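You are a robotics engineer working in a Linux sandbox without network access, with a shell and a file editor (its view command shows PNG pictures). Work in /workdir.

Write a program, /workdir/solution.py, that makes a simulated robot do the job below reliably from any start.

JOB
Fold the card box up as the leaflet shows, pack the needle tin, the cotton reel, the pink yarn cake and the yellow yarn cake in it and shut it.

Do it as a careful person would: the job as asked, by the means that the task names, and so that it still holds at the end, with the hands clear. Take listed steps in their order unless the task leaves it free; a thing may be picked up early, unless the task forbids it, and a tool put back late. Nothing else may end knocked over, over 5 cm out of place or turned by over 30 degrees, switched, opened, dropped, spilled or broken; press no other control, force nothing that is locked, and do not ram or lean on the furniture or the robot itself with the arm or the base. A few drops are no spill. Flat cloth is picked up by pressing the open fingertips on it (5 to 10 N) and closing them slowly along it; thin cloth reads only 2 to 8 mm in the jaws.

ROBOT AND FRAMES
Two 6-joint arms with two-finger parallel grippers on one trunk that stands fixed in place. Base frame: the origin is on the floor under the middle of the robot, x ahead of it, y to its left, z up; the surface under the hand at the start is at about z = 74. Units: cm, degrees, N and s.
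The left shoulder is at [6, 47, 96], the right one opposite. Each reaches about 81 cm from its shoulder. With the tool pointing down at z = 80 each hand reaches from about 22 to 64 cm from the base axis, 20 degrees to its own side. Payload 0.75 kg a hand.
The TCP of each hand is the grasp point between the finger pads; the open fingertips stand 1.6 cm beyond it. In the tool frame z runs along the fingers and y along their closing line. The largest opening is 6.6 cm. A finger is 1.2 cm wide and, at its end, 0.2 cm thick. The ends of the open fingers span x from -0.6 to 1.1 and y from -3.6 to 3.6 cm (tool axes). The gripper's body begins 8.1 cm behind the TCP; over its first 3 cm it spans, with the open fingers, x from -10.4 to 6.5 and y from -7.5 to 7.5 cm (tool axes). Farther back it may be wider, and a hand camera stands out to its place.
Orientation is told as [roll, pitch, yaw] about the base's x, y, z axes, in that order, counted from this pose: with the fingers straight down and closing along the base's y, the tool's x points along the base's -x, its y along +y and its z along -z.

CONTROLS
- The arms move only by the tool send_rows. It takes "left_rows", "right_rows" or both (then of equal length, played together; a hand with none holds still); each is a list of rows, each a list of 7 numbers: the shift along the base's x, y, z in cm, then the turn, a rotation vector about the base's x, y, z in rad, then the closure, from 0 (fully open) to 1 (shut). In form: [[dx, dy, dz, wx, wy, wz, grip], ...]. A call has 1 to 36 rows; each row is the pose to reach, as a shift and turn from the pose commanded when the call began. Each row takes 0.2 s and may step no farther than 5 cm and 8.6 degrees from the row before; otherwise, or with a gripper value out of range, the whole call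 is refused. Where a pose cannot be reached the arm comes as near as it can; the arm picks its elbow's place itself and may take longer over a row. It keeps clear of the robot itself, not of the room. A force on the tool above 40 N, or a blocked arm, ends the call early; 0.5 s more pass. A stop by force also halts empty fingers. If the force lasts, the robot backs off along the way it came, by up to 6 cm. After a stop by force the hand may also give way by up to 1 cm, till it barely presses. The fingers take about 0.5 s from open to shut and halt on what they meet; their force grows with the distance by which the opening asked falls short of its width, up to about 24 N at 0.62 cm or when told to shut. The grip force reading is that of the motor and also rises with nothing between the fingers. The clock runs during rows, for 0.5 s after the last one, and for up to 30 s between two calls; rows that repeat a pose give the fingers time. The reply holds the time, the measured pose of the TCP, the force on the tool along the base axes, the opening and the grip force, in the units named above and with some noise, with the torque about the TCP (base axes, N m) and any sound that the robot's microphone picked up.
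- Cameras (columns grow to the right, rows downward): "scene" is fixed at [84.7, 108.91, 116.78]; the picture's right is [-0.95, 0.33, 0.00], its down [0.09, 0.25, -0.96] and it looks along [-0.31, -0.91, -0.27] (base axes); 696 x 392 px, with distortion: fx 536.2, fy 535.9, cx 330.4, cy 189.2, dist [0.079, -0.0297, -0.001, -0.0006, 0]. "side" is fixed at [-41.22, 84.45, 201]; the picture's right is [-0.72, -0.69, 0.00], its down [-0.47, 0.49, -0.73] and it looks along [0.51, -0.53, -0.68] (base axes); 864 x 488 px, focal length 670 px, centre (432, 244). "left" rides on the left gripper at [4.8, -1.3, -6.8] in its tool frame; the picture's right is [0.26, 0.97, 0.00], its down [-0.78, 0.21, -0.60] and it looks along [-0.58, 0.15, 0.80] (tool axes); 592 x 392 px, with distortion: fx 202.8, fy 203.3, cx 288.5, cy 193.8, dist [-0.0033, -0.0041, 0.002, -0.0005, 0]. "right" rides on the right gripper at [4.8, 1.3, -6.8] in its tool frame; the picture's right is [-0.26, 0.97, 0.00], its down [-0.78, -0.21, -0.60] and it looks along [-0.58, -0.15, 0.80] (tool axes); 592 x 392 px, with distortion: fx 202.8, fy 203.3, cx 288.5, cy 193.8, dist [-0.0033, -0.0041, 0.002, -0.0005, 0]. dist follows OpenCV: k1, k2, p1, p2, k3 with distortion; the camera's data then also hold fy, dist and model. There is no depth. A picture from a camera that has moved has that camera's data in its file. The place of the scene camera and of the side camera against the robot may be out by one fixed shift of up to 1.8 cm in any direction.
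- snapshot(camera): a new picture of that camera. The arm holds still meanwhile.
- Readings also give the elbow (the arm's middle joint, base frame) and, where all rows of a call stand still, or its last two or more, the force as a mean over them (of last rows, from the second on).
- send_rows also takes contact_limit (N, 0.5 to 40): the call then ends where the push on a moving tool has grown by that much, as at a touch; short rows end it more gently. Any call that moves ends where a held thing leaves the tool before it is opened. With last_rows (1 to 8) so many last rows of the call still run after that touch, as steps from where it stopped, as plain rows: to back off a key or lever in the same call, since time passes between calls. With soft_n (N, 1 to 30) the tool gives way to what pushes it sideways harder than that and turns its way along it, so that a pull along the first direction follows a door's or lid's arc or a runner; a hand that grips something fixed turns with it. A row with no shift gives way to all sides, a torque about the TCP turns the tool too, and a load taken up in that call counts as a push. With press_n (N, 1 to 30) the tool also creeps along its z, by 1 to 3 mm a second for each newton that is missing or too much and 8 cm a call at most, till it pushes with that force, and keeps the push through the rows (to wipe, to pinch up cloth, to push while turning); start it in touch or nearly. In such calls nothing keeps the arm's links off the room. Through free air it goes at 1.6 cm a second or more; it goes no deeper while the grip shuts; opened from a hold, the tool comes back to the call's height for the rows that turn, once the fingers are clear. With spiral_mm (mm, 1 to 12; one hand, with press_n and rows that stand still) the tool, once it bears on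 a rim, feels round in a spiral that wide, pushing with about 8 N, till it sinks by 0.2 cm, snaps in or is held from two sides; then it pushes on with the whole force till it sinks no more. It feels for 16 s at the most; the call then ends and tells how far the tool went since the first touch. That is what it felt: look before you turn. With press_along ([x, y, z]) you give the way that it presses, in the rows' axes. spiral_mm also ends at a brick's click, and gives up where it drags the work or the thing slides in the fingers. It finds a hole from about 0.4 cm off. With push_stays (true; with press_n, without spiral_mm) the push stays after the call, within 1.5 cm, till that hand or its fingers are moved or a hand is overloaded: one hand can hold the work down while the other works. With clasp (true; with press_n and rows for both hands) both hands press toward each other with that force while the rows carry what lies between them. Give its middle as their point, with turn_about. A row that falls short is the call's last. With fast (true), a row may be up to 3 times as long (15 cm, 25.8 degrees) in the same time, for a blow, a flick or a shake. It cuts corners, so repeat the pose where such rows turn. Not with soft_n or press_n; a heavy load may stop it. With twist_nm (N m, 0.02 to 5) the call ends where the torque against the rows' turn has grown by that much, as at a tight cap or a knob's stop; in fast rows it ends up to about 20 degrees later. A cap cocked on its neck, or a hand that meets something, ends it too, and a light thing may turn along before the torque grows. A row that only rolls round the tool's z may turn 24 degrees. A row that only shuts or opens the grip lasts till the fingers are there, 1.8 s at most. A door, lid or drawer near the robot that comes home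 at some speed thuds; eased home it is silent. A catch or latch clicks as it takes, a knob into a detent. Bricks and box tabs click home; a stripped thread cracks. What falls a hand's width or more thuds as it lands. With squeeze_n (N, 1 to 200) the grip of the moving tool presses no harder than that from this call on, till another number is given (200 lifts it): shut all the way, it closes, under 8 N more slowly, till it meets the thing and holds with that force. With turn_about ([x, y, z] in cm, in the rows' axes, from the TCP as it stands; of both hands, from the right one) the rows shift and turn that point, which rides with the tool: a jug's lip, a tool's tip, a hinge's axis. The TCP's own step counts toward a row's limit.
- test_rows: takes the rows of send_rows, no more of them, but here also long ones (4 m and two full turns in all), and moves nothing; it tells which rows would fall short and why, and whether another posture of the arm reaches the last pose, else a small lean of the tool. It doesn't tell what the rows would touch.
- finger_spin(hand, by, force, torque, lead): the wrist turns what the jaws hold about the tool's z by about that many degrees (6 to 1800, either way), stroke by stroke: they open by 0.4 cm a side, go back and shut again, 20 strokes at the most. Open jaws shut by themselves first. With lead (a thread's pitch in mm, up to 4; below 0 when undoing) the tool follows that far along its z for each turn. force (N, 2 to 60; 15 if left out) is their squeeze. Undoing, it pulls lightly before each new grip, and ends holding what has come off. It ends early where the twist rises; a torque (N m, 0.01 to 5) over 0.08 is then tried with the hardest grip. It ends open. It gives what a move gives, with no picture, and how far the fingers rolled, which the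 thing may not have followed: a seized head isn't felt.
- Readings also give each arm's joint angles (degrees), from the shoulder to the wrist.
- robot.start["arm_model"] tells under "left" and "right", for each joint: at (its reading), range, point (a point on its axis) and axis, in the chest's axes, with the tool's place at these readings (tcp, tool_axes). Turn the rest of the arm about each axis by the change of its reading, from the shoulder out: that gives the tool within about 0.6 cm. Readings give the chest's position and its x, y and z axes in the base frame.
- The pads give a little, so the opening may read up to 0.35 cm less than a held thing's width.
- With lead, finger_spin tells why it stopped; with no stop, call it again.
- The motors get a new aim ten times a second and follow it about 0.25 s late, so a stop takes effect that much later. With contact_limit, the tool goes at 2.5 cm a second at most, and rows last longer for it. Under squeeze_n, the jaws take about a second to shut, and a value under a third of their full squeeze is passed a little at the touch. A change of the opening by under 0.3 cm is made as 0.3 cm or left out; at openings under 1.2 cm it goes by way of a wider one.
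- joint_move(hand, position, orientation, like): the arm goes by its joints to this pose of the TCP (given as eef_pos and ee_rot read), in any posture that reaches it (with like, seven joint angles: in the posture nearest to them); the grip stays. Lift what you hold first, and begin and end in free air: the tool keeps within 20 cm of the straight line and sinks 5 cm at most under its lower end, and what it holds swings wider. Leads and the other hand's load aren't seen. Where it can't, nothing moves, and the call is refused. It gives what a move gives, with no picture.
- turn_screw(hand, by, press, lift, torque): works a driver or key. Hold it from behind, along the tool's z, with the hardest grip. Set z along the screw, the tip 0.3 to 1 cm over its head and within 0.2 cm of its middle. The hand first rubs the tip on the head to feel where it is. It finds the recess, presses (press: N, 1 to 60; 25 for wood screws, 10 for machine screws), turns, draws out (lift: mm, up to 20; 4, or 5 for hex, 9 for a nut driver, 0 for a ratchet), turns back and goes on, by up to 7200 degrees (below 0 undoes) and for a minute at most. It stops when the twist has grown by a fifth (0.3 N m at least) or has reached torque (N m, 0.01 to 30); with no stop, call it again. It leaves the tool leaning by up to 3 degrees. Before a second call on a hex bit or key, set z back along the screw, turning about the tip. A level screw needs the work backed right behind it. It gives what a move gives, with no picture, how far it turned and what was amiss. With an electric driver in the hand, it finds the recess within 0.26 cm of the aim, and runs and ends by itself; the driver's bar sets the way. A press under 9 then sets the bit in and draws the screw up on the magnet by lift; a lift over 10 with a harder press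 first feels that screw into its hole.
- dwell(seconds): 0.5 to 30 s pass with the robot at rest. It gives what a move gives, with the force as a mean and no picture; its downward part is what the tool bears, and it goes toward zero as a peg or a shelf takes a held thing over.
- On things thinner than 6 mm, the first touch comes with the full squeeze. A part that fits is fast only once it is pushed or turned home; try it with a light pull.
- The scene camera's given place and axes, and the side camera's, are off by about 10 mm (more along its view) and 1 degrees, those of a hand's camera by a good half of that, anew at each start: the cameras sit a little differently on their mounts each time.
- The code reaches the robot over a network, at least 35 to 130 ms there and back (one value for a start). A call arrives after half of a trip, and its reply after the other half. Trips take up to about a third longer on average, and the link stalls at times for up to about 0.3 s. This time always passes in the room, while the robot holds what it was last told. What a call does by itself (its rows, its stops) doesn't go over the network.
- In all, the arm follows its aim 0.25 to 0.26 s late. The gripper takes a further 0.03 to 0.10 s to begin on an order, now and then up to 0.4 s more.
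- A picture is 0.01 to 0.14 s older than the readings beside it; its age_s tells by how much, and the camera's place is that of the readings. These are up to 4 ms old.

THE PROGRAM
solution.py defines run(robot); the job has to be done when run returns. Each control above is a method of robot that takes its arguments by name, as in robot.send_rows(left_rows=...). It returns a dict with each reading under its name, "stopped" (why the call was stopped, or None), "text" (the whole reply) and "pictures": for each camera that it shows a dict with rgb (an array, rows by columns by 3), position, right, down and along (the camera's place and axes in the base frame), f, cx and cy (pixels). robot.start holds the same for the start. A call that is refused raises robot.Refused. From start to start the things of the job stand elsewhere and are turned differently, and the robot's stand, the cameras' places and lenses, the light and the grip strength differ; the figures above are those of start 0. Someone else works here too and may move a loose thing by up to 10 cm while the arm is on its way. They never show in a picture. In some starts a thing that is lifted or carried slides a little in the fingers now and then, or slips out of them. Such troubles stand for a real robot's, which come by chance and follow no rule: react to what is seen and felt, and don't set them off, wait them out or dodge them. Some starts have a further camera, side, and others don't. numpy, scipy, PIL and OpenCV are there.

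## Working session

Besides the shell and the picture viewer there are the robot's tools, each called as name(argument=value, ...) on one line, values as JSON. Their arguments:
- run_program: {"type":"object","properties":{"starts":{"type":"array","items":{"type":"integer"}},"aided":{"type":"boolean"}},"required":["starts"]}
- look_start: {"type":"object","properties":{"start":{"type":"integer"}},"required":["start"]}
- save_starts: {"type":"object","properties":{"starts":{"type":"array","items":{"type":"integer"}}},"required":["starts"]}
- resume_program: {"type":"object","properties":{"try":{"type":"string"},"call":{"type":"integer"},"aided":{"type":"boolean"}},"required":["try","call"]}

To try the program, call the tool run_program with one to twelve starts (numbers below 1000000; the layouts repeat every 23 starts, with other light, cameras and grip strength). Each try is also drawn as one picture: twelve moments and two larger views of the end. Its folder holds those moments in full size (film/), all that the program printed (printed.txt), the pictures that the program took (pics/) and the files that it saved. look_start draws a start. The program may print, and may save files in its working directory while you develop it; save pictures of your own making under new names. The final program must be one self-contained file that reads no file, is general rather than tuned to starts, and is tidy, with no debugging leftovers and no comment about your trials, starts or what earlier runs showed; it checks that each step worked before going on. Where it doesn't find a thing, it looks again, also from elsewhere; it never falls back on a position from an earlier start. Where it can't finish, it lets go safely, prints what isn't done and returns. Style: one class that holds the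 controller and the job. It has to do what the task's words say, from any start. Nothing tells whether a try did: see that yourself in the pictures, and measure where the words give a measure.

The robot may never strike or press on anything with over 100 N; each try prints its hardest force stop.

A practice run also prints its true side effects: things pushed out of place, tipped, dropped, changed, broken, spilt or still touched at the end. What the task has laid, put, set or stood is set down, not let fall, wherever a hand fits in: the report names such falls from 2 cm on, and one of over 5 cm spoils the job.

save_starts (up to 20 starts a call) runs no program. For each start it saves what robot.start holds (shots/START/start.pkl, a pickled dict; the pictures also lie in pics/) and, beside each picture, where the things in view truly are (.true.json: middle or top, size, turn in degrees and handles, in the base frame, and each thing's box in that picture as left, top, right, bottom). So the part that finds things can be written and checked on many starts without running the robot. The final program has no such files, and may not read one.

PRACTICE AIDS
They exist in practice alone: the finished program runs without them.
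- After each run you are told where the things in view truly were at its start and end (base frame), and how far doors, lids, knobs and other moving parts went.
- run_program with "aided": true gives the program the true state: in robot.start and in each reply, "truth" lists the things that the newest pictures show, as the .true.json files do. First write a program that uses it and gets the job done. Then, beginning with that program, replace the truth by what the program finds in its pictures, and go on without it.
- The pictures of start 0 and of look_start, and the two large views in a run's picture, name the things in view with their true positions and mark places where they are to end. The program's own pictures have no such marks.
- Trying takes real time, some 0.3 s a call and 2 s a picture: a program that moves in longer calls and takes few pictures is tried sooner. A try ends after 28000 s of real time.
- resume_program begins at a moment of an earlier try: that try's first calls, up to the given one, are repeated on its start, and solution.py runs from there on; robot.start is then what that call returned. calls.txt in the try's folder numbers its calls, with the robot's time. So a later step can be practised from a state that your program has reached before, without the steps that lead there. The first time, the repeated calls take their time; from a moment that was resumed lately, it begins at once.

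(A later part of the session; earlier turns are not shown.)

View /workdir/v/m.png

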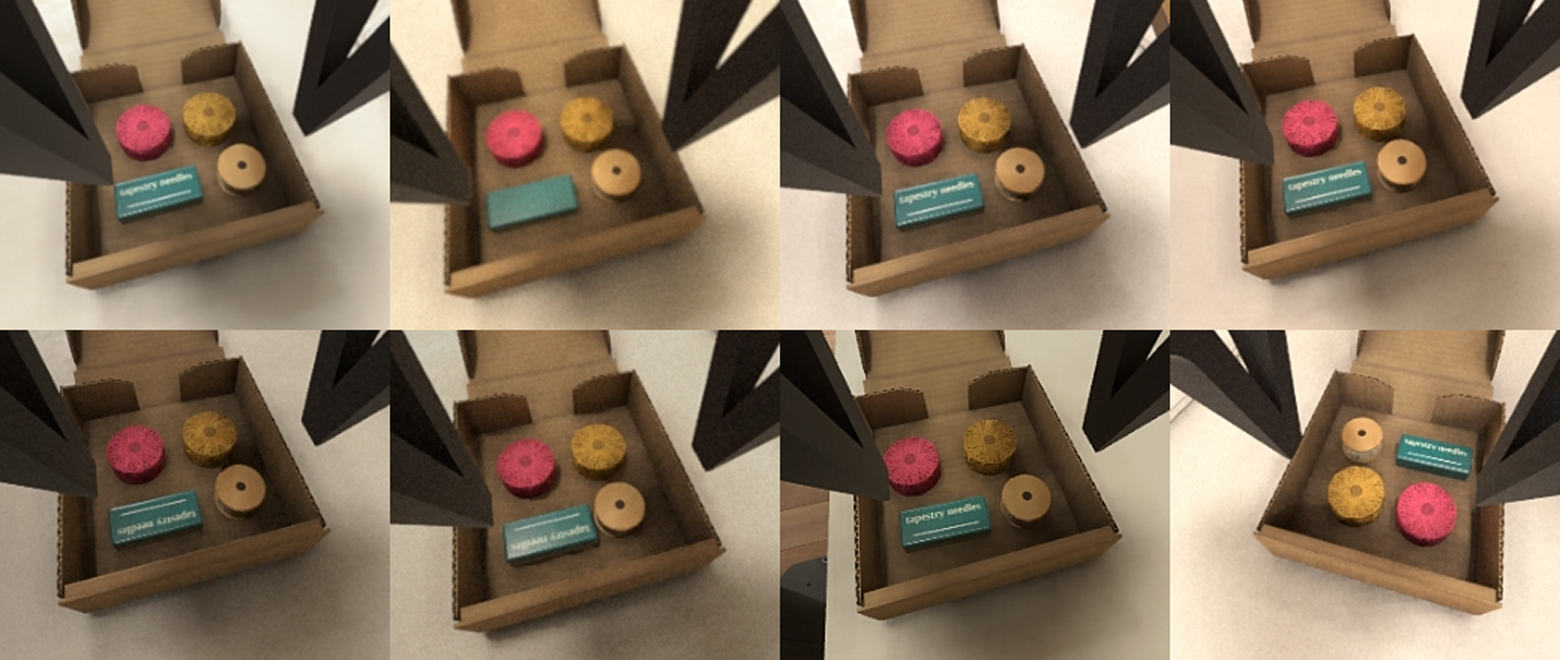

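```bash
cd /workdir; ls; wc -l prog/*.py dev.py; cat prog/a_head.py
```

```text
__pycache__
ba.py
build.sh
cal.pkl
cal.py
cal2.py
clear.py
clr.py
col.py
colsc.py
colsc2.py
colstat.py
crops.py
db.py
db2.py
db3.py
dev.py
drags.py
dry.py
ed.py
edge.py
fing.py
fit.py
geo.py
hm.py
hs.py
hs2.py
kp.py
lay.py
lg.sh
main.py
mk.sh
mkdev.sh
mont.py
outline.pkl
pics
prog
rect.py
runs
shots
solution.py
src
start0
summ.py
t_dbg.py
t_e2.py
t_edge.py
t_in.py
t_lid.py
t_ref.py
t_start.py
tips.py
tops.py
v
vw.py
x1.py
  159 prog/a_head.py
  233 prog/b_motion.py
  353 prog/c_vision.py
  731 prog/d_job.py
  105 dev.py
 1581 total
"""Fold a card box along its creases, pack four things into it and shut it.

Units are cm, degrees and N.  Moves are given for the fingertips in the box frame: its origin lies
on the table under the middle of the box's floor, y runs toward the lid and x away from the robot.
The hand on the lid's side is the back hand, the other one the front hand.  Where the lid lies to
the right, the frame is a mirror image and the hands swap their parts.
"""
import re
from collections import namedtuple
from functools import partial
from types import SimpleNamespace

import cv2
import numpy as np
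from scipy.ndimage import map_coordinates
from scipy.spatial.transform import Rotation

# The arms.
HANDS = {'left': 1, 'right': -1}
SHOULDER = {'left': np.array([6.0, 47.0, 96.0]), 'right': np.array([6.0, -47.0, 96.0])}
ELBOW_OFFSET, LINK, WRIST_TO_TCP = 5.95, 30.0, 19.98
WRIST_REACH = 58.3
JOINT_LOW = np.array([-174, -103, 3, -174, -104, -172.5])
JOINT_HIGH = np.array([174, 69, 177, 174, 125, 172.5])
JOINT_STIFFNESS = np.array([50, 330, 300, 12, 42, 12.0])  # N m / rad
JOINT_FRICTION = np.array([0.25, 0.23, 0.24, 0.1, 0.11, 0.22])  # lag that it causes, unloaded
GEAR_FRICTION = np.array([0.3, 0.42, 0.35, 0.2, 0.2, 0.2])  # further lag, as a part of the load's
OFFSET_SPREAD = np.array([1.2, 0.7, 0.8, 2.0, 1.5, 2.5])  # how wrong a joint's reading may be
MOUNT_SPREAD = np.array([0.4, 0.4, 0.4, 0.8, 0.8, 0.8])  # the same for a hand camera's mount
TOOL_DOWN = np.diag([-1.0, 1.0, -1.0])
FINGERTIP = np.array([0.36, 0.0, 1.63])
OPEN = 6.6

# The work place, in the base frame with y counted toward the lid.
TABLE_HEIGHT = 74.0
NEAR_X, FAR_X = 37.7, 39.7
FOLDING_Y, LID_Y, PACKING_Y = -2.3, -12.0, 0.0
WORK_AREA = np.array([[20.0, -30.0], [55.5, 36.0]])
# Places to look from, for the left hand: fingertip, then the arguments of lean().
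SURVEY = [((47, 40, 20), (0, 0, 180)), ((38, 24, 18), (0, 0, 90)), ((42, 8, 14), (0, 0, 135)),
          ((33, 2, 20), (0, 0, 200)), ((38, -2, 14), (90, 35, 180)), ((40, 10, 16), (90, 25, 260)),
          ((34, 26, 22), (0, 0, 180)), ((30, 42, 20), (0, 0, 180))]
SEARCH = [((36, 34, 22), (0, 0, 180)), ((50, 32, 20), (0, 0, 165)), ((50, 48, 20), (0, 0, 180)),
          ((30, 48, 20), (0, 0, 180)), ((28, 24, 20), (0, 0, 180)), ((40, 12, 22), (0, 0, 180))]

# The things, in the order of packing.  Colours are log(red / green) and log(green / blue) against
# the table's; a slot is a place in the box, with y counted toward the hand that packs it.
Thing = namedtuple('Thing', 'length width height grip redness yellowness slot')
THINGS = {'needle tin': Thing(7.0, 3.0, 1.8, 3.0, (-2, -0.15), (-0.3, 0.2), (-2.5, 3.5)),
          'cotton reel': Thing(4.0, 4.0, 2.3, 3.7, (0.05, 0.3), (0.17, 0.47), (4.3, 3.0)),
          'pink yarn cake': Thing(4.8, 4.8, 2.4, 4.7, (0.42, 2), (-0.6, 0.1), (-3.2, 2.7)),
          'yellow yarn cake': Thing(4.8, 4.8, 2.4, 4.7, (0.05, 0.4), (0.42, 2), (3.2, 2.7))}

# A fingertip place, a tool orientation, an opening and a force to exert; None keeps what is set.
Way = namedtuple('Way', 'tip tool opening push', defaults=(None,) * 4)
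NO_PUSH = np.zeros(3)
INSIDE, OUTSIDE = 1, -1


def vec(*values):
    return np.array(values, float)


def unit(v):
    return v / np.maximum(np.linalg.norm(v, axis=-1, keepdims=True), 1e-9)


def sind(angle):
    return np.sin(np.radians(angle))


def cosd(angle):
    return np.cos(np.radians(angle))


def heading(v):
    return np.degrees(np.arctan2(v[1], v[0]))


def wrapped(angle):
    return (angle + 180) % 360 - 180


def rot(x=0.0, y=0.0, z=0.0):
    """The rotation matrix of a rotation vector."""
    return cv2.Rodrigues(np.radians(vec(x, y, z)))[0]


def turn_between(first, second):
    return Rotation.from_matrix(second @ first.T).as_rotvec(degrees=True)


def lean(toward, tilt, camera):
    """The tool pointing down, its body tilted toward one heading, its camera toward another."""
    return rot(-tilt * sind(toward), tilt * cosd(toward)) @ rot(z=camera - 180) @ TOOL_DOWN


def robust_step(misfit, x, spread, scale, weight=1.0):
    """One step toward the x that keeps misfit(x) small, outliers aside, and x within its spread."""
    error = misfit(x)
    slope = np.column_stack([(misfit(x + e) - error) * 1e3 for e in np.eye(len(x)) * 1e-3])
    step = np.zeros(len(x))
    for _ in range(8):
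        weighted = slope.T * (weight / (scale ** 2 + (error + slope @ step) ** 2))
        covariance = np.linalg.inv(weighted @ slope + np.diag(spread ** -2.0))
        step = -covariance @ (weighted @ error + x / spread ** 2)
    return x + step, np.sqrt(np.diag(covariance))


def panel(parent, crease, outward, corners):
    """A panel of the flat blank, with points along its rim and the rim's direction at each."""
    corners = np.array(corners, float)
    if cv2.contourArea(corners.astype(np.float32), oriented=True) < 0:
        corners = corners[::-1]
    rim, along = [], []
    for start, end in zip(corners, np.roll(corners, -1, axis=0)):
        count = int(np.linalg.norm(end - start) / 0.6) + 1
        rim += [[*(start + (end - start) * (i + 0.5) / count), 0] for i in range(count)]
        along += [[*unit(end - start), 0]] * count
    return SimpleNamespace(parent=parent, crease=vec(*crease, 0), rim=np.array(rim),
                           along=np.array(along), axis=np.cross(vec(*outward, 0), vec(0, 0, 1)))


def blank():
    """The panels of the blank, parents first.  Paired ones carry the sign of their x."""
    def across(parent, crease, *half):
        outward = (0, np.sign(half[-1][1] - crease))
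        return panel(parent, (0, crease), outward, [*half, *[(-x, y) for x, y in half[::-1]]])

    panels = {
        'floor': across(None, -8.66, (8.15, -8.66), (8.15, 8.66)),
        'front wall': across('floor', -8.66, (8.15, -8.66), (8.15, -13.98)),
        'wall top': across('front wall', -13.98, (7.75, -13.98), (7.75, -14.64)),
        'inner wall': across('wall top', -14.64, (7.75, -14.64), (7.75, -19.78), (5.9, -19.78),
                             (5.9, -20.09), (2.9, -20.09), (2.9, -19.78)),
        'back wall': across('floor', 8.66, (8.15, 8.66), (8.15, 13.94)),
        'lid': across('back wall', 13.94, (7.85, 13.94), (7.85, 30.25)),
        'flap': across('lid', 30.25, (7.27, 30.25), (6.07, 34.83))}
    for s in (1, -1):
        panels['side', s] = panel('floor', (s * 8.15, 0), (s, 0), vec(s, 1) * [
            (8.15, -8.31), (13.47, -8.31), (13.47, 8.31), (8.15, 8.31)])
        for end, k in (('front ear', -1), ('back ear', 1)):
            panels[end, s] = panel(('side', s), (0, k * 8.31), (0, k), vec(s, k) * [
                (8.5, 8.31), (13.28, 8.31), (13.28, 12.34), (12.28, 14.35), (8.5, 14.35)])
        panels['wing', s] = panel('lid', (s * 7.7, 0), (s, 0), vec(s, 1) * [
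            (7.7, 14.3), (9.28, 15.1), (10.89, 17.0), (12.22, 19.52), (12.22, 27.91), (7.7, 29.7)])
    return panels


PANELS = blank()
HALF_CARD = 0.14
TRAY_GRIP = vec(0, -8.33, 2.5)
# The lid as it lies open, as it springs back from an attempt to shut it, and shut.
LID_STATES = [{'back wall': 25.0, 'lid': 0.0, 'flap': 70.0},
              {'back wall': 54.0, 'lid': 48.0, 'flap': 60.0},
              {'back wall': 89.0, 'lid': 89.0, 'flap': 90.0}]
LID_PANELS = ('lid', 'flap', ('wing', 1), ('wing', -1))
```

```bash
cd /workdir; cat prog/b_motion.py
```

```text
class BoxPacker:
    """The controller of both arms and the job that it does."""

    def __init__(self, robot):
        self.robot = robot
        self.readings = robot.start
        self.sounds = ''
        self.tints = {}
        self.offsets = {hand: np.zeros(6) for hand in HANDS}
        self.mounts = {hand: np.zeros(6) for hand in HANDS}
        self.goal, self.slack, self.sent, self.push = {}, {}, {}, {}
        self.opening = {hand: OPEN for hand in HANDS}
        self.adrift = set()
        self.start_from_readings()
        self.origin, self.axes, self.mirror = vec(0, 0, TABLE_HEIGHT), np.eye(3), 1
        self.front, self.back = 'right', 'left'
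        self.table_edge = 15.0
        self.angles = {name: 0.0 for name in PANELS}
        self.places = {}
        self.surveyed = []
        self.carrying = False

    # The arm's geometry and give.

    @staticmethod
    def arm(hand, joints):
        """The TCP, the tool's axes and each joint's axis and place, in the base frame."""
        s = -HANDS[hand]
        root = rot(z=s * joints[0])
        upper = root @ rot(y=joints[1])
        fore = upper @ rot(y=joints[2])
        rolled = fore @ rot(z=s * joints[3])
        tool = rolled @ rot(y=joints[4]) @ rot(z=s * joints[5])
        shoulder = SHOULDER[hand]
        elbow = shoulder + upper @ vec(ELBOW_OFFSET, 0, LINK)
        wrist = elbow + LINK * fore[:, 2]
        axes = np.array([s * root[:, 2], root[:, 1], root[:, 1], s * fore[:, 2], rolled[:, 1],
                         s * tool[:, 2]])
        places = np.array([shoulder, shoulder, elbow, wrist, wrist, wrist])
        return wrist + WRIST_TO_TCP * tool[:, 2], tool, axes, places

    def joints_for(self, hand, tip, tool):
        """The joint readings for a pose in the box frame; the tool leans in where it's too far."""
        tip = self.origin + self.axes @ tip - SHOULDER[hand]
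        tool = self.axes @ tool * vec(1, self.mirror, 1)
        for _ in range(100):
            wrist = tip - tool @ (FINGERTIP + vec(0, 0, WRIST_TO_TCP))
            if np.linalg.norm(wrist) < WRIST_REACH:
                break
            tool = rot(*0.3 * unit(np.cross(tip, wrist))) @ tool
        else:
            raise RuntimeError('a place is out of reach')
        upper, kink = np.hypot(ELBOW_OFFSET, LINK), heading((LINK, ELBOW_OFFSET))
        bend = np.degrees(np.arccos((wrist @ wrist - upper ** 2 - LINK ** 2) / (2 * upper * LINK)))
        pitch = (heading((wrist[2], np.hypot(*wrist[:2])))
                 - heading((upper + LINK * cosd(bend), LINK * sind(bend))))
        rest = (rot(z=heading(wrist)) @ rot(y=pitch + bend)).T @ tool
        s = -HANDS[hand]
        joints = vec(s * heading(wrist), pitch - kink, bend + kink, s * heading(rest[:, 2]),
                     np.degrees(np.arccos(rest[2, 2])), s * heading((-rest[2, 0], rest[2, 1])))
        return np.clip(joints - self.offsets[hand], JOINT_LOW, JOINT_HIGH)

    def deflection(self, hand, joints, push):
        """How far the soft joints must be told ahead to bear the arm's weight and exert a push."""
        tcp, tool, axes, places = self.arm(hand, joints)
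        upper, fore = (places[2] - places[1]) / LINK, (places[3] - places[2]) / LINK
        x, z, none = tool[:, 0], tool[:, 2], np.zeros(3)
        levers = np.array([none, 0.99 * upper + 0.58 * fore + 0.31 * z, 0.68 * fore + 0.12 * z,
                           0.53 * z, 0.14 * z + 0.1 * x, none])
        weight = (np.cross(levers, vec(0, 0, 1)) * axes).sum(1)
        torque = (np.cross(tcp + tool @ FINGERTIP - places, push) * axes).sum(1) / 100
        return weight + np.degrees(torque / JOINT_STIFFNESS)

    def joints(self, hand):
        return np.delete(self.readings[hand + '_joint angles'], 2)

    def box_pose(self, hand, joints):
        tcp, tool = self.arm(hand, joints + self.offsets[hand])[:2]
        return ((tcp + tool @ FINGERTIP - self.origin) @ self.axes,
                self.axes.T @ tool * vec(1, self.mirror, 1))

    def tip(self, hand):
        """Where the point between the fingertips is."""
        return self.box_pose(hand, self.joints(hand))[0]

    def aim(self, hand):
        """What the hand was last told."""
        return Way(*self.box_pose(hand, self.goal[hand]), self.opening[hand], self.push[hand])

    def gap(self, hand):
        return self.readings[hand + '_opening']

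    def in_box_frame(self, place):
        return (vec(place[0], place[1], self.origin[2]) - self.origin) @ self.axes

    # Moving.

    def note(self, reply):
        self.readings = reply
        self.sounds += ' '.join(re.findall('heard: .*', reply['text']))

    def start_from_readings(self):
        """Guess the commanded poses where they are unknown: at the start and after a stop."""
        for hand in HANDS:
            joints = self.joints(hand)
            self.goal[hand], self.slack[hand], self.push[hand] = joints, np.zeros(6), NO_PUSH
            self.sent[hand] = self.arm(hand, joints + self.deflection(hand, joints, NO_PUSH))[:2]
        self.adrift = set(HANDS)

    def anchor(self, hand):
        """In free air, make a guessed command certain by giving it as an absolute pose."""
        if hand in self.adrift:
            tcp, tool = self.sent[hand]
            angles = Rotation.from_matrix(tool @ TOOL_DOWN).as_euler('xyz', degrees=True)
            self.note(self.robot.joint_move(hand=hand, position=tcp.tolist(),
                                            orientation=angles.tolist(),
                                            like=self.readings[hand + '_joint angles']))
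            self.adrift.remove(hand)

    def move(self, ways, step=2.5, turn=7.0, hold=0, **options):
        """Take hands through lists of ways together, at so many cm and degrees a row."""
        last = {hand: self.aim(hand) for hand in ways}
        targets = {hand: [] for hand in ways}
        for leg in zip(*ways.values()):
            spans, count = {}, 1
            for hand, way in zip(ways, leg):
                start = last[hand]
                end = Way(*[old if new is None else new for old, new in zip(start, way)])
                first, final = (self.joints_for(hand, w.tip, w.tool) for w in (start, end))
                count = max(count, np.linalg.norm(end.tip - start.tip) / step,
                            np.linalg.norm(turn_between(start.tool, end.tool)) / turn,
                            np.abs(final - first).max() / 9,
                            np.linalg.norm(end.push - start.push) / 5)
                spans[hand], last[hand] = (start, end, first, final), end
            for part in np.linspace(0, 1, int(np.ceil(count - 1e-3)) + 1)[1:]:
                for hand, (start, end, first, final) in spans.items():
                    tip, _, opening, push = (a + part * (b - a) for a, b in zip(start, end))
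                    tool = self.box_pose(hand, first + part * (final - first))[1]
                    targets[hand].append((self.joints_for(hand, tip, tool), opening, push))
        self.play({hand: self.commands(hand, row + row[-1:] * hold)
                   for hand, row in targets.items()}, options)

    def commands(self, hand, targets):
        """The poses to command so that weight, push and friction leave the arm at its targets."""
        poses = []
        for joints, opening, push in targets:
            self.slack[hand] = np.clip(self.slack[hand] + 10 * (joints - self.goal[hand]), -1, 1)
            self.goal[hand], self.opening[hand], self.push[hand] = joints, opening, push
            load = self.deflection(hand, joints, self.axes @ push)
            lag = self.slack[hand] * (JOINT_FRICTION + GEAR_FRICTION * np.abs(load))
            closure = float(np.clip(1 - opening / OPEN, 0, 1))
            poses.append((*self.arm(hand, joints + load + lag)[:2], closure))
        return poses

    def play(self, poses, options):
        """Send commanded poses as rows, halving the steps that are too long for one."""
        poses = [dict(zip(poses, row)) for row in zip(*poses.values())]
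        while poses:
            before, count = self.sent, 0
            while count < min(len(poses), 36):
                row = poses[count]
                turns = {hand: turn_between(before[hand][1], row[hand][1]) for hand in row}
                if any(np.linalg.norm(row[hand][0] - before[hand][0]) > 4.9
                       or np.linalg.norm(turns[hand]) > 8.5 for hand in row):
                    poses.insert(count, {hand: ((before[hand][0] + row[hand][0]) / 2,
                                                rot(*turns[hand] / 2) @ before[hand][1],
                                                row[hand][2]) for hand in row})
                else:
                    before, count = row, count + 1
            rows = {hand + '_rows': [self.as_row(hand, *row[hand]) for row in poses[:count]]
                    for hand in before}
            self.note(self.robot.send_rows(**rows, **options))
            self.sent = {**self.sent, **{hand: pose[:2] for hand, pose in before.items()}}
            text = self.readings['text']
            if 'left the tool' in text and not self.carrying:
                count = int(re.search(r'stopped in row (\d+)', text).group(1)) - 1
                kept = dict(self.goal), dict(self.slack), dict(self.push)
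                self.start_from_readings()
                self.goal, self.slack, self.push = kept
            elif self.readings['stopped'] or 'out of reach' in text:
                self.start_from_readings()
                raise RuntimeError('a move was stopped')
            poses = poses[count:]

    def as_row(self, hand, tcp, tool, closure):
        turn = np.radians(turn_between(self.sent[hand][1], tool))
        return [*(tcp - self.sent[hand][0]).tolist(), *turn.tolist(), closure]

    def go(self, hand, *ways, **options):
        self.move({hand: ways}, **options)

    def wait(self, seconds):
        self.note(self.robot.dwell(seconds=seconds))

    def clear_height(self):
        """A height at which the fingertips pass over the box and the things."""
        return max(9.0, max(part.rim[:, 2].max() for part in self.shape(self.angles).values()) + 3)

    def travel(self, hand, way, hold=0):
        """Go up, over and down to a way."""
        start = self.aim(hand).tip
        height = self.clear_height()
        if start[2] < height - 0.5:
            self.go(hand, Way(vec(*start[:2], height), push=NO_PUSH))
        self.anchor(hand)
        above = vec(*way.tip[:2], max(height, way.tip[2]))
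        self.go(hand, way._replace(tip=above), way, step=3.5, hold=hold)

    def stand_by(self, hand, y=None):
        """Take a hand out of the other one's way."""
        home = 1 if hand == self.back else -1
        way = Way(vec(0, y or 4 + 26 * home, 19), lean(0, 0, 90 * home), OPEN)
        now = self.aim(hand)
        if np.linalg.norm(now.tip - way.tip) > 1.5 or (now.tool * way.tool).sum() < 2.97:
            self.travel(hand, way)

    def press(self, hand, x, y, tool, opening, force):
        """Hold the card down on the table."""
        self.travel(hand, Way(vec(x, y, 8), tool, opening))
        self.go(hand, Way(vec(x, y, 1.5)), Way(vec(x, y, 0.5)), Way(push=vec(0, 0, -force)), step=2)

    def back_off(self):
        """Stop pushing, let go and take both hands up."""
        self.carrying = False
        for hand in HANDS:
            try:
                opening = min(self.gap(hand) + 1.5, OPEN)
                self.go(hand, Way(opening=opening, push=NO_PUSH), hold=3, squeeze_n=200)
                tip = self.aim(hand).tip
                self.go(hand, Way(vec(*tip[:2], max(tip[2], 18))), step=1.5)
            except (RuntimeError, self.robot.Refused):
                continue
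```

```bash
cd /workdir; cat prog/c_vision.py
```

```text
    # Pictures.

    def snapshot(self, hand):
        return self.read_picture(hand, self.robot.snapshot(camera=hand)['pictures'][hand])

    def read_picture(self, hand, picture):
        """A picture with its camera, its colours against the table's and what each pixel shows."""
        rgb = picture['rgb'].astype(np.float32)
        view = SimpleNamespace(hand=hand, joints=self.joints(hand), dist=vec(*picture['dist']),
                               focal=vec(picture['f'], picture['fy']),
                               centre=vec(picture['cx'], picture['cy']),
                               sharp=cv2.GaussianBlur(rgb, (0, 0), 0.6))
        self.place_camera(view, self.offsets[hand], self.mounts[hand])
        logs = np.log(cv2.GaussianBlur(rgb, (0, 0), 1.0) + 4)
        on_table = self.rectified(view, logs, np.arange(30, 57), np.arange(-55, 56)).reshape(-1, 3)
        on_table = on_table[on_table[:, 2] > 0]
        if len(on_table) < 100:
            on_table = logs.reshape(-1, 3)
        bright = on_table[on_table[:, 2] > np.percentile(on_table[:, 2], 97) - 0.25]
        tints, unclipped = bright - bright[:, 2:], bright.max(axis=1) < np.log(250)
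        if unclipped.mean() > 0.1:
            self.tints[hand] = np.median(tints[unclipped], axis=0)
        logs -= np.median(bright[:, 2]) + self.tints.get(hand, np.median(tints, axis=0))
        view.redness, view.yellowness = logs[..., 0] - logs[..., 1], logs[..., 1] - logs[..., 2]
        view.light = logs.mean(axis=2)
        warmth = view.redness + view.yellowness + 0.14 * view.light
        card = (warmth > 0.19) & (view.light > -2.2)
        table = (warmth < 0.15) & (view.light > -0.75) & (np.abs(view.redness) < 0.15)
        view.kinds = (card * INSIDE + table * OUTSIDE).astype(np.float32)
        edge = [(self.table_edge, y, self.origin[2]) for y in range(-70, 71, 2)]
        far = [(90, y, self.origin[2]) for y in range(70, -71, -2)]
        view.kinds *= self.filled(view, [np.array(edge + far)])
        return view

    @staticmethod
    def mount(hand, error):
        """The hand camera's place and axes in the tool frame."""
        k = HANDS[hand]
        along = unit(vec(-0.577, 0.153 * k, 0.802))
        right = unit(np.cross(vec(-0.776, 0.205 * k, -0.597), along))
        axes = np.column_stack([right, np.cross(along, right), along])
        return vec(4.76, -1.27 * k, -6.75) + error[:3], rot(*error[3:]) @ axes

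    def place_camera(self, view, offsets, mount_error):
        tcp, tool = self.arm(view.hand, view.joints + offsets)[:2]
        place, axes = self.mount(view.hand, mount_error)
        view.place, view.axes = tcp + tool @ place, tool @ axes

    @staticmethod
    def lens(view, points):
        """The pixels of points in the camera's own frame."""
        flat = points[..., :2] / np.maximum(points[..., 2:], 1e-2)
        x, y = flat[..., 0], flat[..., 1]
        r = np.minimum(x * x + y * y, 4.0)
        k1, k2, p1, p2, k3 = view.dist
        gain = 1 + r * (k1 + r * (k2 + r * k3)) + 2 * np.clip(p1 * y + p2 * x, -0.1, 0.1)
        return (flat * gain[..., None] + r[..., None] * vec(p2, p1)) * view.focal + view.centre

    def pixels(self, view, points):
        return self.lens(view, (points - view.place) @ view.axes)

    def rectified(self, view, image, xs, ys):
        """An image as it lies on the table, with x down the rows and y along them."""
        grid = np.stack(np.meshgrid(xs, ys, [self.origin[2]], indexing='ij'), axis=-1)[:, :, 0]
        pixels = np.clip(self.pixels(view, grid), -9, 9999).astype(np.float32)
        return cv2.remap(image, pixels, None, cv2.INTER_NEAREST)

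    def filled(self, view, polygons):
        mask = np.zeros(view.light.shape, np.uint8)
        for polygon in polygons:
            pixels = np.clip(self.pixels(view, polygon), -2e4, 2e4)
            cv2.fillPoly(mask, [np.round(pixels * 16).astype(np.int32)], 1, shift=4)
        return mask

    @staticmethod
    def sampled(image, pixels, order=0):
        return map_coordinates(image, [pixels[..., 1], pixels[..., 0]], order=order)

    def find_edges(self, image, kinds, pixels, normals, reach):
        """The strongest step from a dark inside to a bright outside along each normal."""
        steps = np.arange(-reach - 3, reach + 3.1, 0.5)
        line = pixels[:, None] + steps[:, None] * normals[:, None]
        values, kind = self.sampled(image, line, 1), self.sampled(kinds, line)
        rise = values[:, 8:-4] - values[:, 4:-8]
        usable = rise * (kind[:, :-12] == INSIDE) * (kind[:, 12:] == OUTSIDE)
        best = np.clip(usable.argmax(axis=1), 1, rise.shape[1] - 2)
        rows = np.arange(len(best))
        before, peak, after = (rise[rows, best + i] for i in (-1, 0, 1))
        fine = np.clip((before - after) / np.minimum(2 * (before - 2 * peak + after), -1e-6), -1, 1)
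        return pixels + (steps[best + 6] + fine / 2)[:, None] * normals, usable[rows, best] > 15

    # The box in pictures.

    @staticmethod
    def shape(angles):
        """Each panel's rim, the rim's direction and the inner face's normal in the box frame."""
        parts = {None: SimpleNamespace(turn=np.eye(3), shift=vec(0, 0, HALF_CARD))}
        for name, flat in PANELS.items():
            parent, fold = parts[flat.parent], rot(*angles[name] * flat.axis)
            turn = parent.turn @ fold
            shift = parent.shift + parent.turn @ (flat.crease - fold @ flat.crease)
            parts[name] = SimpleNamespace(turn=turn, shift=shift, rim=flat.rim @ turn.T + shift,
                                          along=flat.along @ turn.T,
                                          face=np.tile(turn[:, 2], (len(flat.rim), 1)))
        del parts[None]
        return parts

    def box_mask(self, view, angles, origin, axes):
        return self.filled(view, [origin + (part.rim + s * HALF_CARD * part.face) @ axes.T
                                  for part in self.shape(angles).values() for s in (1, -1)])

    def silhouette(self, view, angles, origin, axes, panels):
        """The rim points that border the box's image: which, on what face, and their normals."""
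        parts = self.shape(angles)
        rim, along, face = (np.vstack([getattr(parts[name], field) for name in panels])
                            for field in ('rim', 'along', 'face'))
        outward, sight = np.cross(along, face), (view.place - origin) @ axes - rim
        depth = -HALF_CARD * np.sign((sight * outward).sum(1) * (sight * face).sum(1))[:, None]
        edge = rim + depth * face
        here, ahead, outside = (self.pixels(view, origin + (edge + shift) @ axes.T)
                                for shift in (0, 0.05 * along, 0.1 * outward + depth * face))
        normals = unit(ahead - here)[:, ::-1] * vec(1, -1)
        normals *= np.sign(((outside - here) * normals).sum(1))[:, None]
        free = 1 - self.box_mask(view, angles, origin, axes)
        chosen = self.sampled(free, here + 2.5 * normals) * self.sampled(free, here + 6 * normals)
        chosen = np.flatnonzero(chosen)
        return chosen, depth[chosen], normals[chosen]

    def fit_box(self, view, panels, hinges=(), reach=12, floating=False):
        """Match the edges of some panels: by the box's place, some hinges and, if the camera's
        pose is in doubt, the box's height and tilt."""
        doubt = 1.0 if floating else 1e-3
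        spread = np.r_[3, 3, 3 * doubt, 6 * doubt, 6 * doubt, 8, np.full(len(hinges), 10.0)]

        def state(x):
            folds = {name: self.angles[name] + more for name, more in zip(hinges, x[6:])}
            return {**self.angles, **folds}, self.origin + x[:3], rot(*x[3:6]) @ self.axes

        def points(x):
            parts = self.shape(state(x)[0])
            rim = np.vstack([parts[name].rim for name in panels])[chosen]
            return rim + depth * np.vstack([parts[name].face for name in panels])[chosen]

        def pixels(x):
            _, origin, axes = state(x)
            return self.pixels(view, origin + points(x) @ axes.T)

        def misfit(x):
            return ((pixels(x) - found) * normals).sum(1)

        x = np.zeros(len(spread))
        for span in (span for span in (30, 20, 12, 8, 5, 3, 3) if span <= reach):
            chosen, depth, normals = self.silhouette(view, *state(x), panels)
            found, seen = self.find_edges(view.sharp[..., 2], view.kinds, pixels(x), normals, span)
            x, sigma = robust_step(misfit, x, spread, span / 5, 0.2 * seen)
        good = seen & (np.abs(misfit(x)) < 1.5)
        inner, outer = (self.sampled(view.kinds, pixels(x) + k * normals) for k in (-3, 3))
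        angles, origin, axes = state(x)
        return SimpleNamespace(angles=angles, origin=origin, axes=axes, sigma=sigma, view=view,
                               share=good.sum() / max((good | (inner * outer != 0)).sum(), 20),
                               points=points(x)[good], found=found[good], normals=normals[good])

    def best_guess(self, view, guesses):
        """Of some sets of folds, the one with which the box best covers the card in the picture."""
        def score(guess):
            mask = self.box_mask(view, {**self.angles, **guess}, self.origin, self.axes)
            change = sum(abs(angle - self.angles[name]) for name, angle in guess.items())
            return (view.kinds * mask).sum() - 2 * change
        return max([{}, *guesses], key=score)

    def search_box(self, views, turns, radius):
        """Move and turn the box frame to where the box's outline best fits pictures."""
        xs, ys = np.arange(-20, 110), np.arange(-85, 86)
        ground = np.clip(sum(self.rectified(view, view.kinds, xs, ys) for view in views), -1, 1)
        eye = (views[0].place - self.origin) @ self.axes
        outlines = [eye[:2] + (part.rim[:, :2] - eye[:2]) * eye[2] / (eye[2] - part.rim[:, 2:])
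                    for part in self.shape(self.angles).values()]
        far = np.hypot(*np.meshgrid(xs[45:-45] - self.origin[0], ys[45:-45] - self.origin[1],
                                    indexing='ij')) > radius
        best = (-np.inf,)
        for turn in turns:
            axes = rot(z=turn) @ self.axes
            body = np.zeros((91, 91), np.uint8)
            for outline in outlines:
                corners = (outline @ axes[:2, :2].T + 45)[:, ::-1]
                cv2.fillPoly(body, [np.round(corners * 16).astype(np.int32)], 1, shift=4)
            ring = cv2.dilate(body, np.ones((7, 7))) - body
            pattern = (body / body.sum() - ring / ring.sum()).astype(np.float32)
            scores = cv2.matchTemplate(ground, pattern, cv2.TM_CCORR) - 9 * far
            i, j = np.unravel_index(scores.argmax(), scores.shape)
            if scores[i, j] > best[0]:
                best = scores[i, j], vec(xs[i + 45], ys[j + 45], self.origin[2]), axes
        _, self.origin, self.axes = best

    def look(self, hand, x, y, hinges=(), panels=tuple(PANELS), guesses=()):
        """Find the box anew from above a place on it, and how far some hinges are folded."""
        def carried(name):
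            return name is not None and (name in hinges or carried(PANELS[name].parent))

        steady = [name for name in panels if not carried(name)]
        guesses = guesses or [{name: angle} for name in hinges for angle in range(0, 111, 5)]
        home = 1 if hand == self.back else -1
        for part, higher, camera in ((1, 0, 90), (1, 0, 90), (0, 5, 135), (0, 8, 180), (0, 4, 90)):
            tip = vec(part * x, y, max(17, self.clear_height()) + higher)
            self.travel(hand, Way(tip, lean(0, 0, camera * home), OPEN), hold=2)
            view = self.snapshot(hand)
            before = self.origin
            if self.match_box(view, steady, panels, hinges, guesses):
                if np.linalg.norm(self.origin - before) < 3:
                    return
            else:
                known = self.origin, self.axes
                self.search_box([view], range(-45, 46, 3), 14)
                if not self.match_box(view, steady, panels, hinges, guesses):
                    self.origin, self.axes = known
        raise RuntimeError('the box is not to be seen')

    def match_box(self, view, steady, panels, hinges, guesses):
        known = self.origin, self.axes, dict(self.angles)
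        if hinges and steady:
            fit = self.fit_box(view, steady)
            if fit.share > 0.7:
                self.origin, self.axes = fit.origin, fit.axes
        self.angles.update(self.best_guess(view, guesses))
        fit = self.fit_box(view, panels, hinges)
        if fit.share < 0.65 or fit.sigma[:2].max() > 0.3 or fit.sigma[5] > 1:
            self.origin, self.axes, self.angles = known
            return False
        self.origin, self.axes, self.angles = fit.origin, fit.axes, fit.angles
        return True

    # Calibration.

    def fit_fingers(self, view):
        """Match the open fingers' edges, which tie the camera to the fingertips."""
        points, along = [], []
        for s in (1, -1):
            for start, direction, sense, span in (
                    (vec(0.84, 3.585 * s, 1.63), vec(0.204, 0.426 * s, -1), -s, (0.3, 3, 14)),
                    (vec(0, 3.3 * s, 1.63), vec(-1, 0, 0), s, (-0.3, 0.3, 6)),
                    (vec(-0.12, 3.3 * s, 1.63), vec(-0.36, 0.099 * s, -1), s, (0.3, 5, 20))):
                points += [start + t * direction for t in np.linspace(*span)]
                along += [sense * direction] * span[2]
        points, along = np.array(points), np.array(along)

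        def pixels(error, shift=0):
            place, axes = self.mount(view.hand, error)
            return self.lens(view, (points + shift - place) @ axes)

        def misfit(error):
            return ((pixels(error) - found) * normals).sum(1)[seen]

        red = view.sharp[..., 0]
        kinds = np.where(red < 100, INSIDE, OUTSIDE)
        error = np.zeros(6)
        for reach in (30, 20, 12, 8, 5, 3, 3):
            normals = unit(pixels(error, 0.02 * along) - pixels(error))[:, ::-1] * vec(-1, 1)
            found, seen = self.find_edges(red, kinds, pixels(error), normals, reach)
            error, _ = robust_step(misfit, error, MOUNT_SPREAD, reach / 5, 0.5)
        return error, misfit

    def calibrate(self, fits, fingers):
        """Find the joints' offsets, the cameras' mounts and the blank's place from all pictures."""
        def split(x):
            return (dict(zip(HANDS, x[:12].reshape(2, 6))), dict(zip(HANDS, x[12:24].reshape(2, 6))),
                    self.origin + x[24:27], rot(z=x[27]) @ self.axes)

        def misfit(x):
            offsets, mounts, origin, axes = split(x)
            errors = [fingers[hand](mounts[hand]) for hand in HANDS]
            for fit in fits:
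                self.place_camera(fit.view, offsets[fit.view.hand], mounts[fit.view.hand])
                pixels = self.pixels(fit.view, origin + fit.points @ axes.T)
                errors.append(((pixels - fit.found) * fit.normals).sum(1))
            return np.concatenate(errors)

        weight = np.concatenate([np.full(len(fingers[hand](np.zeros(6))), 1.0) for hand in HANDS]
                                + [np.full(len(fit.points), 0.1) for fit in fits])
        spread = np.r_[OFFSET_SPREAD, OFFSET_SPREAD, MOUNT_SPREAD, MOUNT_SPREAD, 5, 5, 0.2, 10]
        x = np.r_[(*self.offsets.values(), *self.mounts.values(), np.zeros(4))]
        for scale in (8, 4, 2, 1, 1):
            x, _ = robust_step(misfit, x, spread, scale, weight)
        error = np.median(np.abs(misfit(x)))
        self.offsets, self.mounts, self.origin, self.axes = split(x)
        return error

    # The things in pictures.

    def find_thing(self, view, name, floor=0.0):
        """The places where a thing's colour and outline fit: (x, y, turn) and the misfit."""
        thing = THINGS[name]
        found = []
        for margin in (0.0, 0.11) if name == 'cotton reel' else (0.0,):
            coloured = ((view.redness > thing.redness[0]) & (view.redness < thing.redness[1])
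                        & (view.yellowness > thing.yellowness[0] + margin)
                        & (view.yellowness < thing.yellowness[1]) & (view.light > -1.7))
            mask = cv2.morphologyEx(coloured.astype(np.uint8), cv2.MORPH_OPEN, np.ones((3, 3)))
            mask = cv2.dilate(mask, cv2.getStructuringElement(cv2.MORPH_CROSS, (3, 3)))
            for contour in cv2.findContours(mask, cv2.RETR_EXTERNAL, cv2.CHAIN_APPROX_NONE)[0]:
                hull = cv2.convexHull(contour)
                inside = cv2.fillConvexPoly(np.zeros_like(mask), hull, 1) > 0
                if 60 < inside.sum() < 2e4 and coloured[inside].mean() > 0.55:
                    found += self.fit_thing(view, name, hull[:, 0].astype(float), floor)
        return sorted(found, key=lambda sighting: sighting[1])

    def fit_thing(self, view, name, hull, floor):
        """Match how far a blob and the thing's image extend in each direction."""
        thing = THINGS[name]
        top = self.origin[2] + floor + thing.height
        camera = np.array([[view.focal[0], 0, view.centre[0]], [0, view.focal[1], view.centre[1]],
                           [0, 0, 1]])
        rays = cv2.undistortPoints(hull[:, None], camera, view.dist)[:, 0]
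        rays = np.column_stack([rays, np.ones(len(rays))]) @ view.axes.T
        if rays[:, 2].max() > -0.3:
            return []
        blob = view.place[:2] + rays[:, :2] * (top - view.place[2]) / rays[:, 2:]
        compass = np.column_stack([cosd(np.arange(0, 360, 15)), sind(np.arange(0, 360, 15))])
        extent, farthest = (blob @ compass.T).max(0), hull[(blob @ compass.T).argmax(0)]
        beyond = farthest + 3 * unit(farthest - hull.mean(0))
        unhidden = ((view.light > -0.95) | (np.abs(view.redness) > 0.25)).astype(np.uint8)
        clear = self.sampled(cv2.erode(unhidden, np.ones((3, 3))), beyond) > 0
        rim = compass * thing.width / 2
        if thing.length > thing.width:
            rim = rim * 0.2 + np.sign(compass) * (vec(thing.length, thing.width) - 0.6) / 2
        shrink = (view.place[2] - top) / (view.place[2] - top + thing.height)

        def misfit(x):
            upper = start[:2] + x[:2] + rim @ rot(z=start[2] + x[2])[:2, :2].T
            lower = view.place[:2] + (upper - view.place[:2]) * shrink
            least = (upper @ compass.T).max(0)
            most = np.maximum(least, (lower @ compass.T).max(0))
            if name != 'cotton reel':
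                least = most
            return (extent + x[3] - np.clip(extent + x[3], least, most))[clear]

        if clear.sum() < (20 if name == 'cotton reel' else 14):
            return []
        centre, (length, width), turn = cv2.minAreaRect(blob.astype(np.float32))
        start = vec(*centre, turn if length > width else turn + 90)
        x = np.zeros(4)
        for scale in (1, 0.5, 0.3, 0.2):
            x, _ = robust_step(misfit, x, vec(5, 5, 30, 0.03), scale)
        place = start + x[:3]
        distance = np.linalg.norm(vec(*place[:2], top) - view.place)
        error = np.sqrt(np.mean(misfit(x) ** 2)) / (0.15 + 0.004 * distance)
        if name == 'cotton reel':
            ring = np.column_stack([place[:2] + 1.2 * compass, np.full(len(compass), top)])
            hole = np.column_stack([place[:2] + 0.3 * compass, np.full(len(compass), top)])
            wood, dark = (self.sampled(view.light, self.pixels(view, p)) for p in (ring, hole))
            error += dark.min() > wood.min() - 0.05
        on_table = 12 < place[0] < 85 and abs(place[1]) < 68
        return [(place, error + distance / 100)] if error < 1 and on_table else []
```

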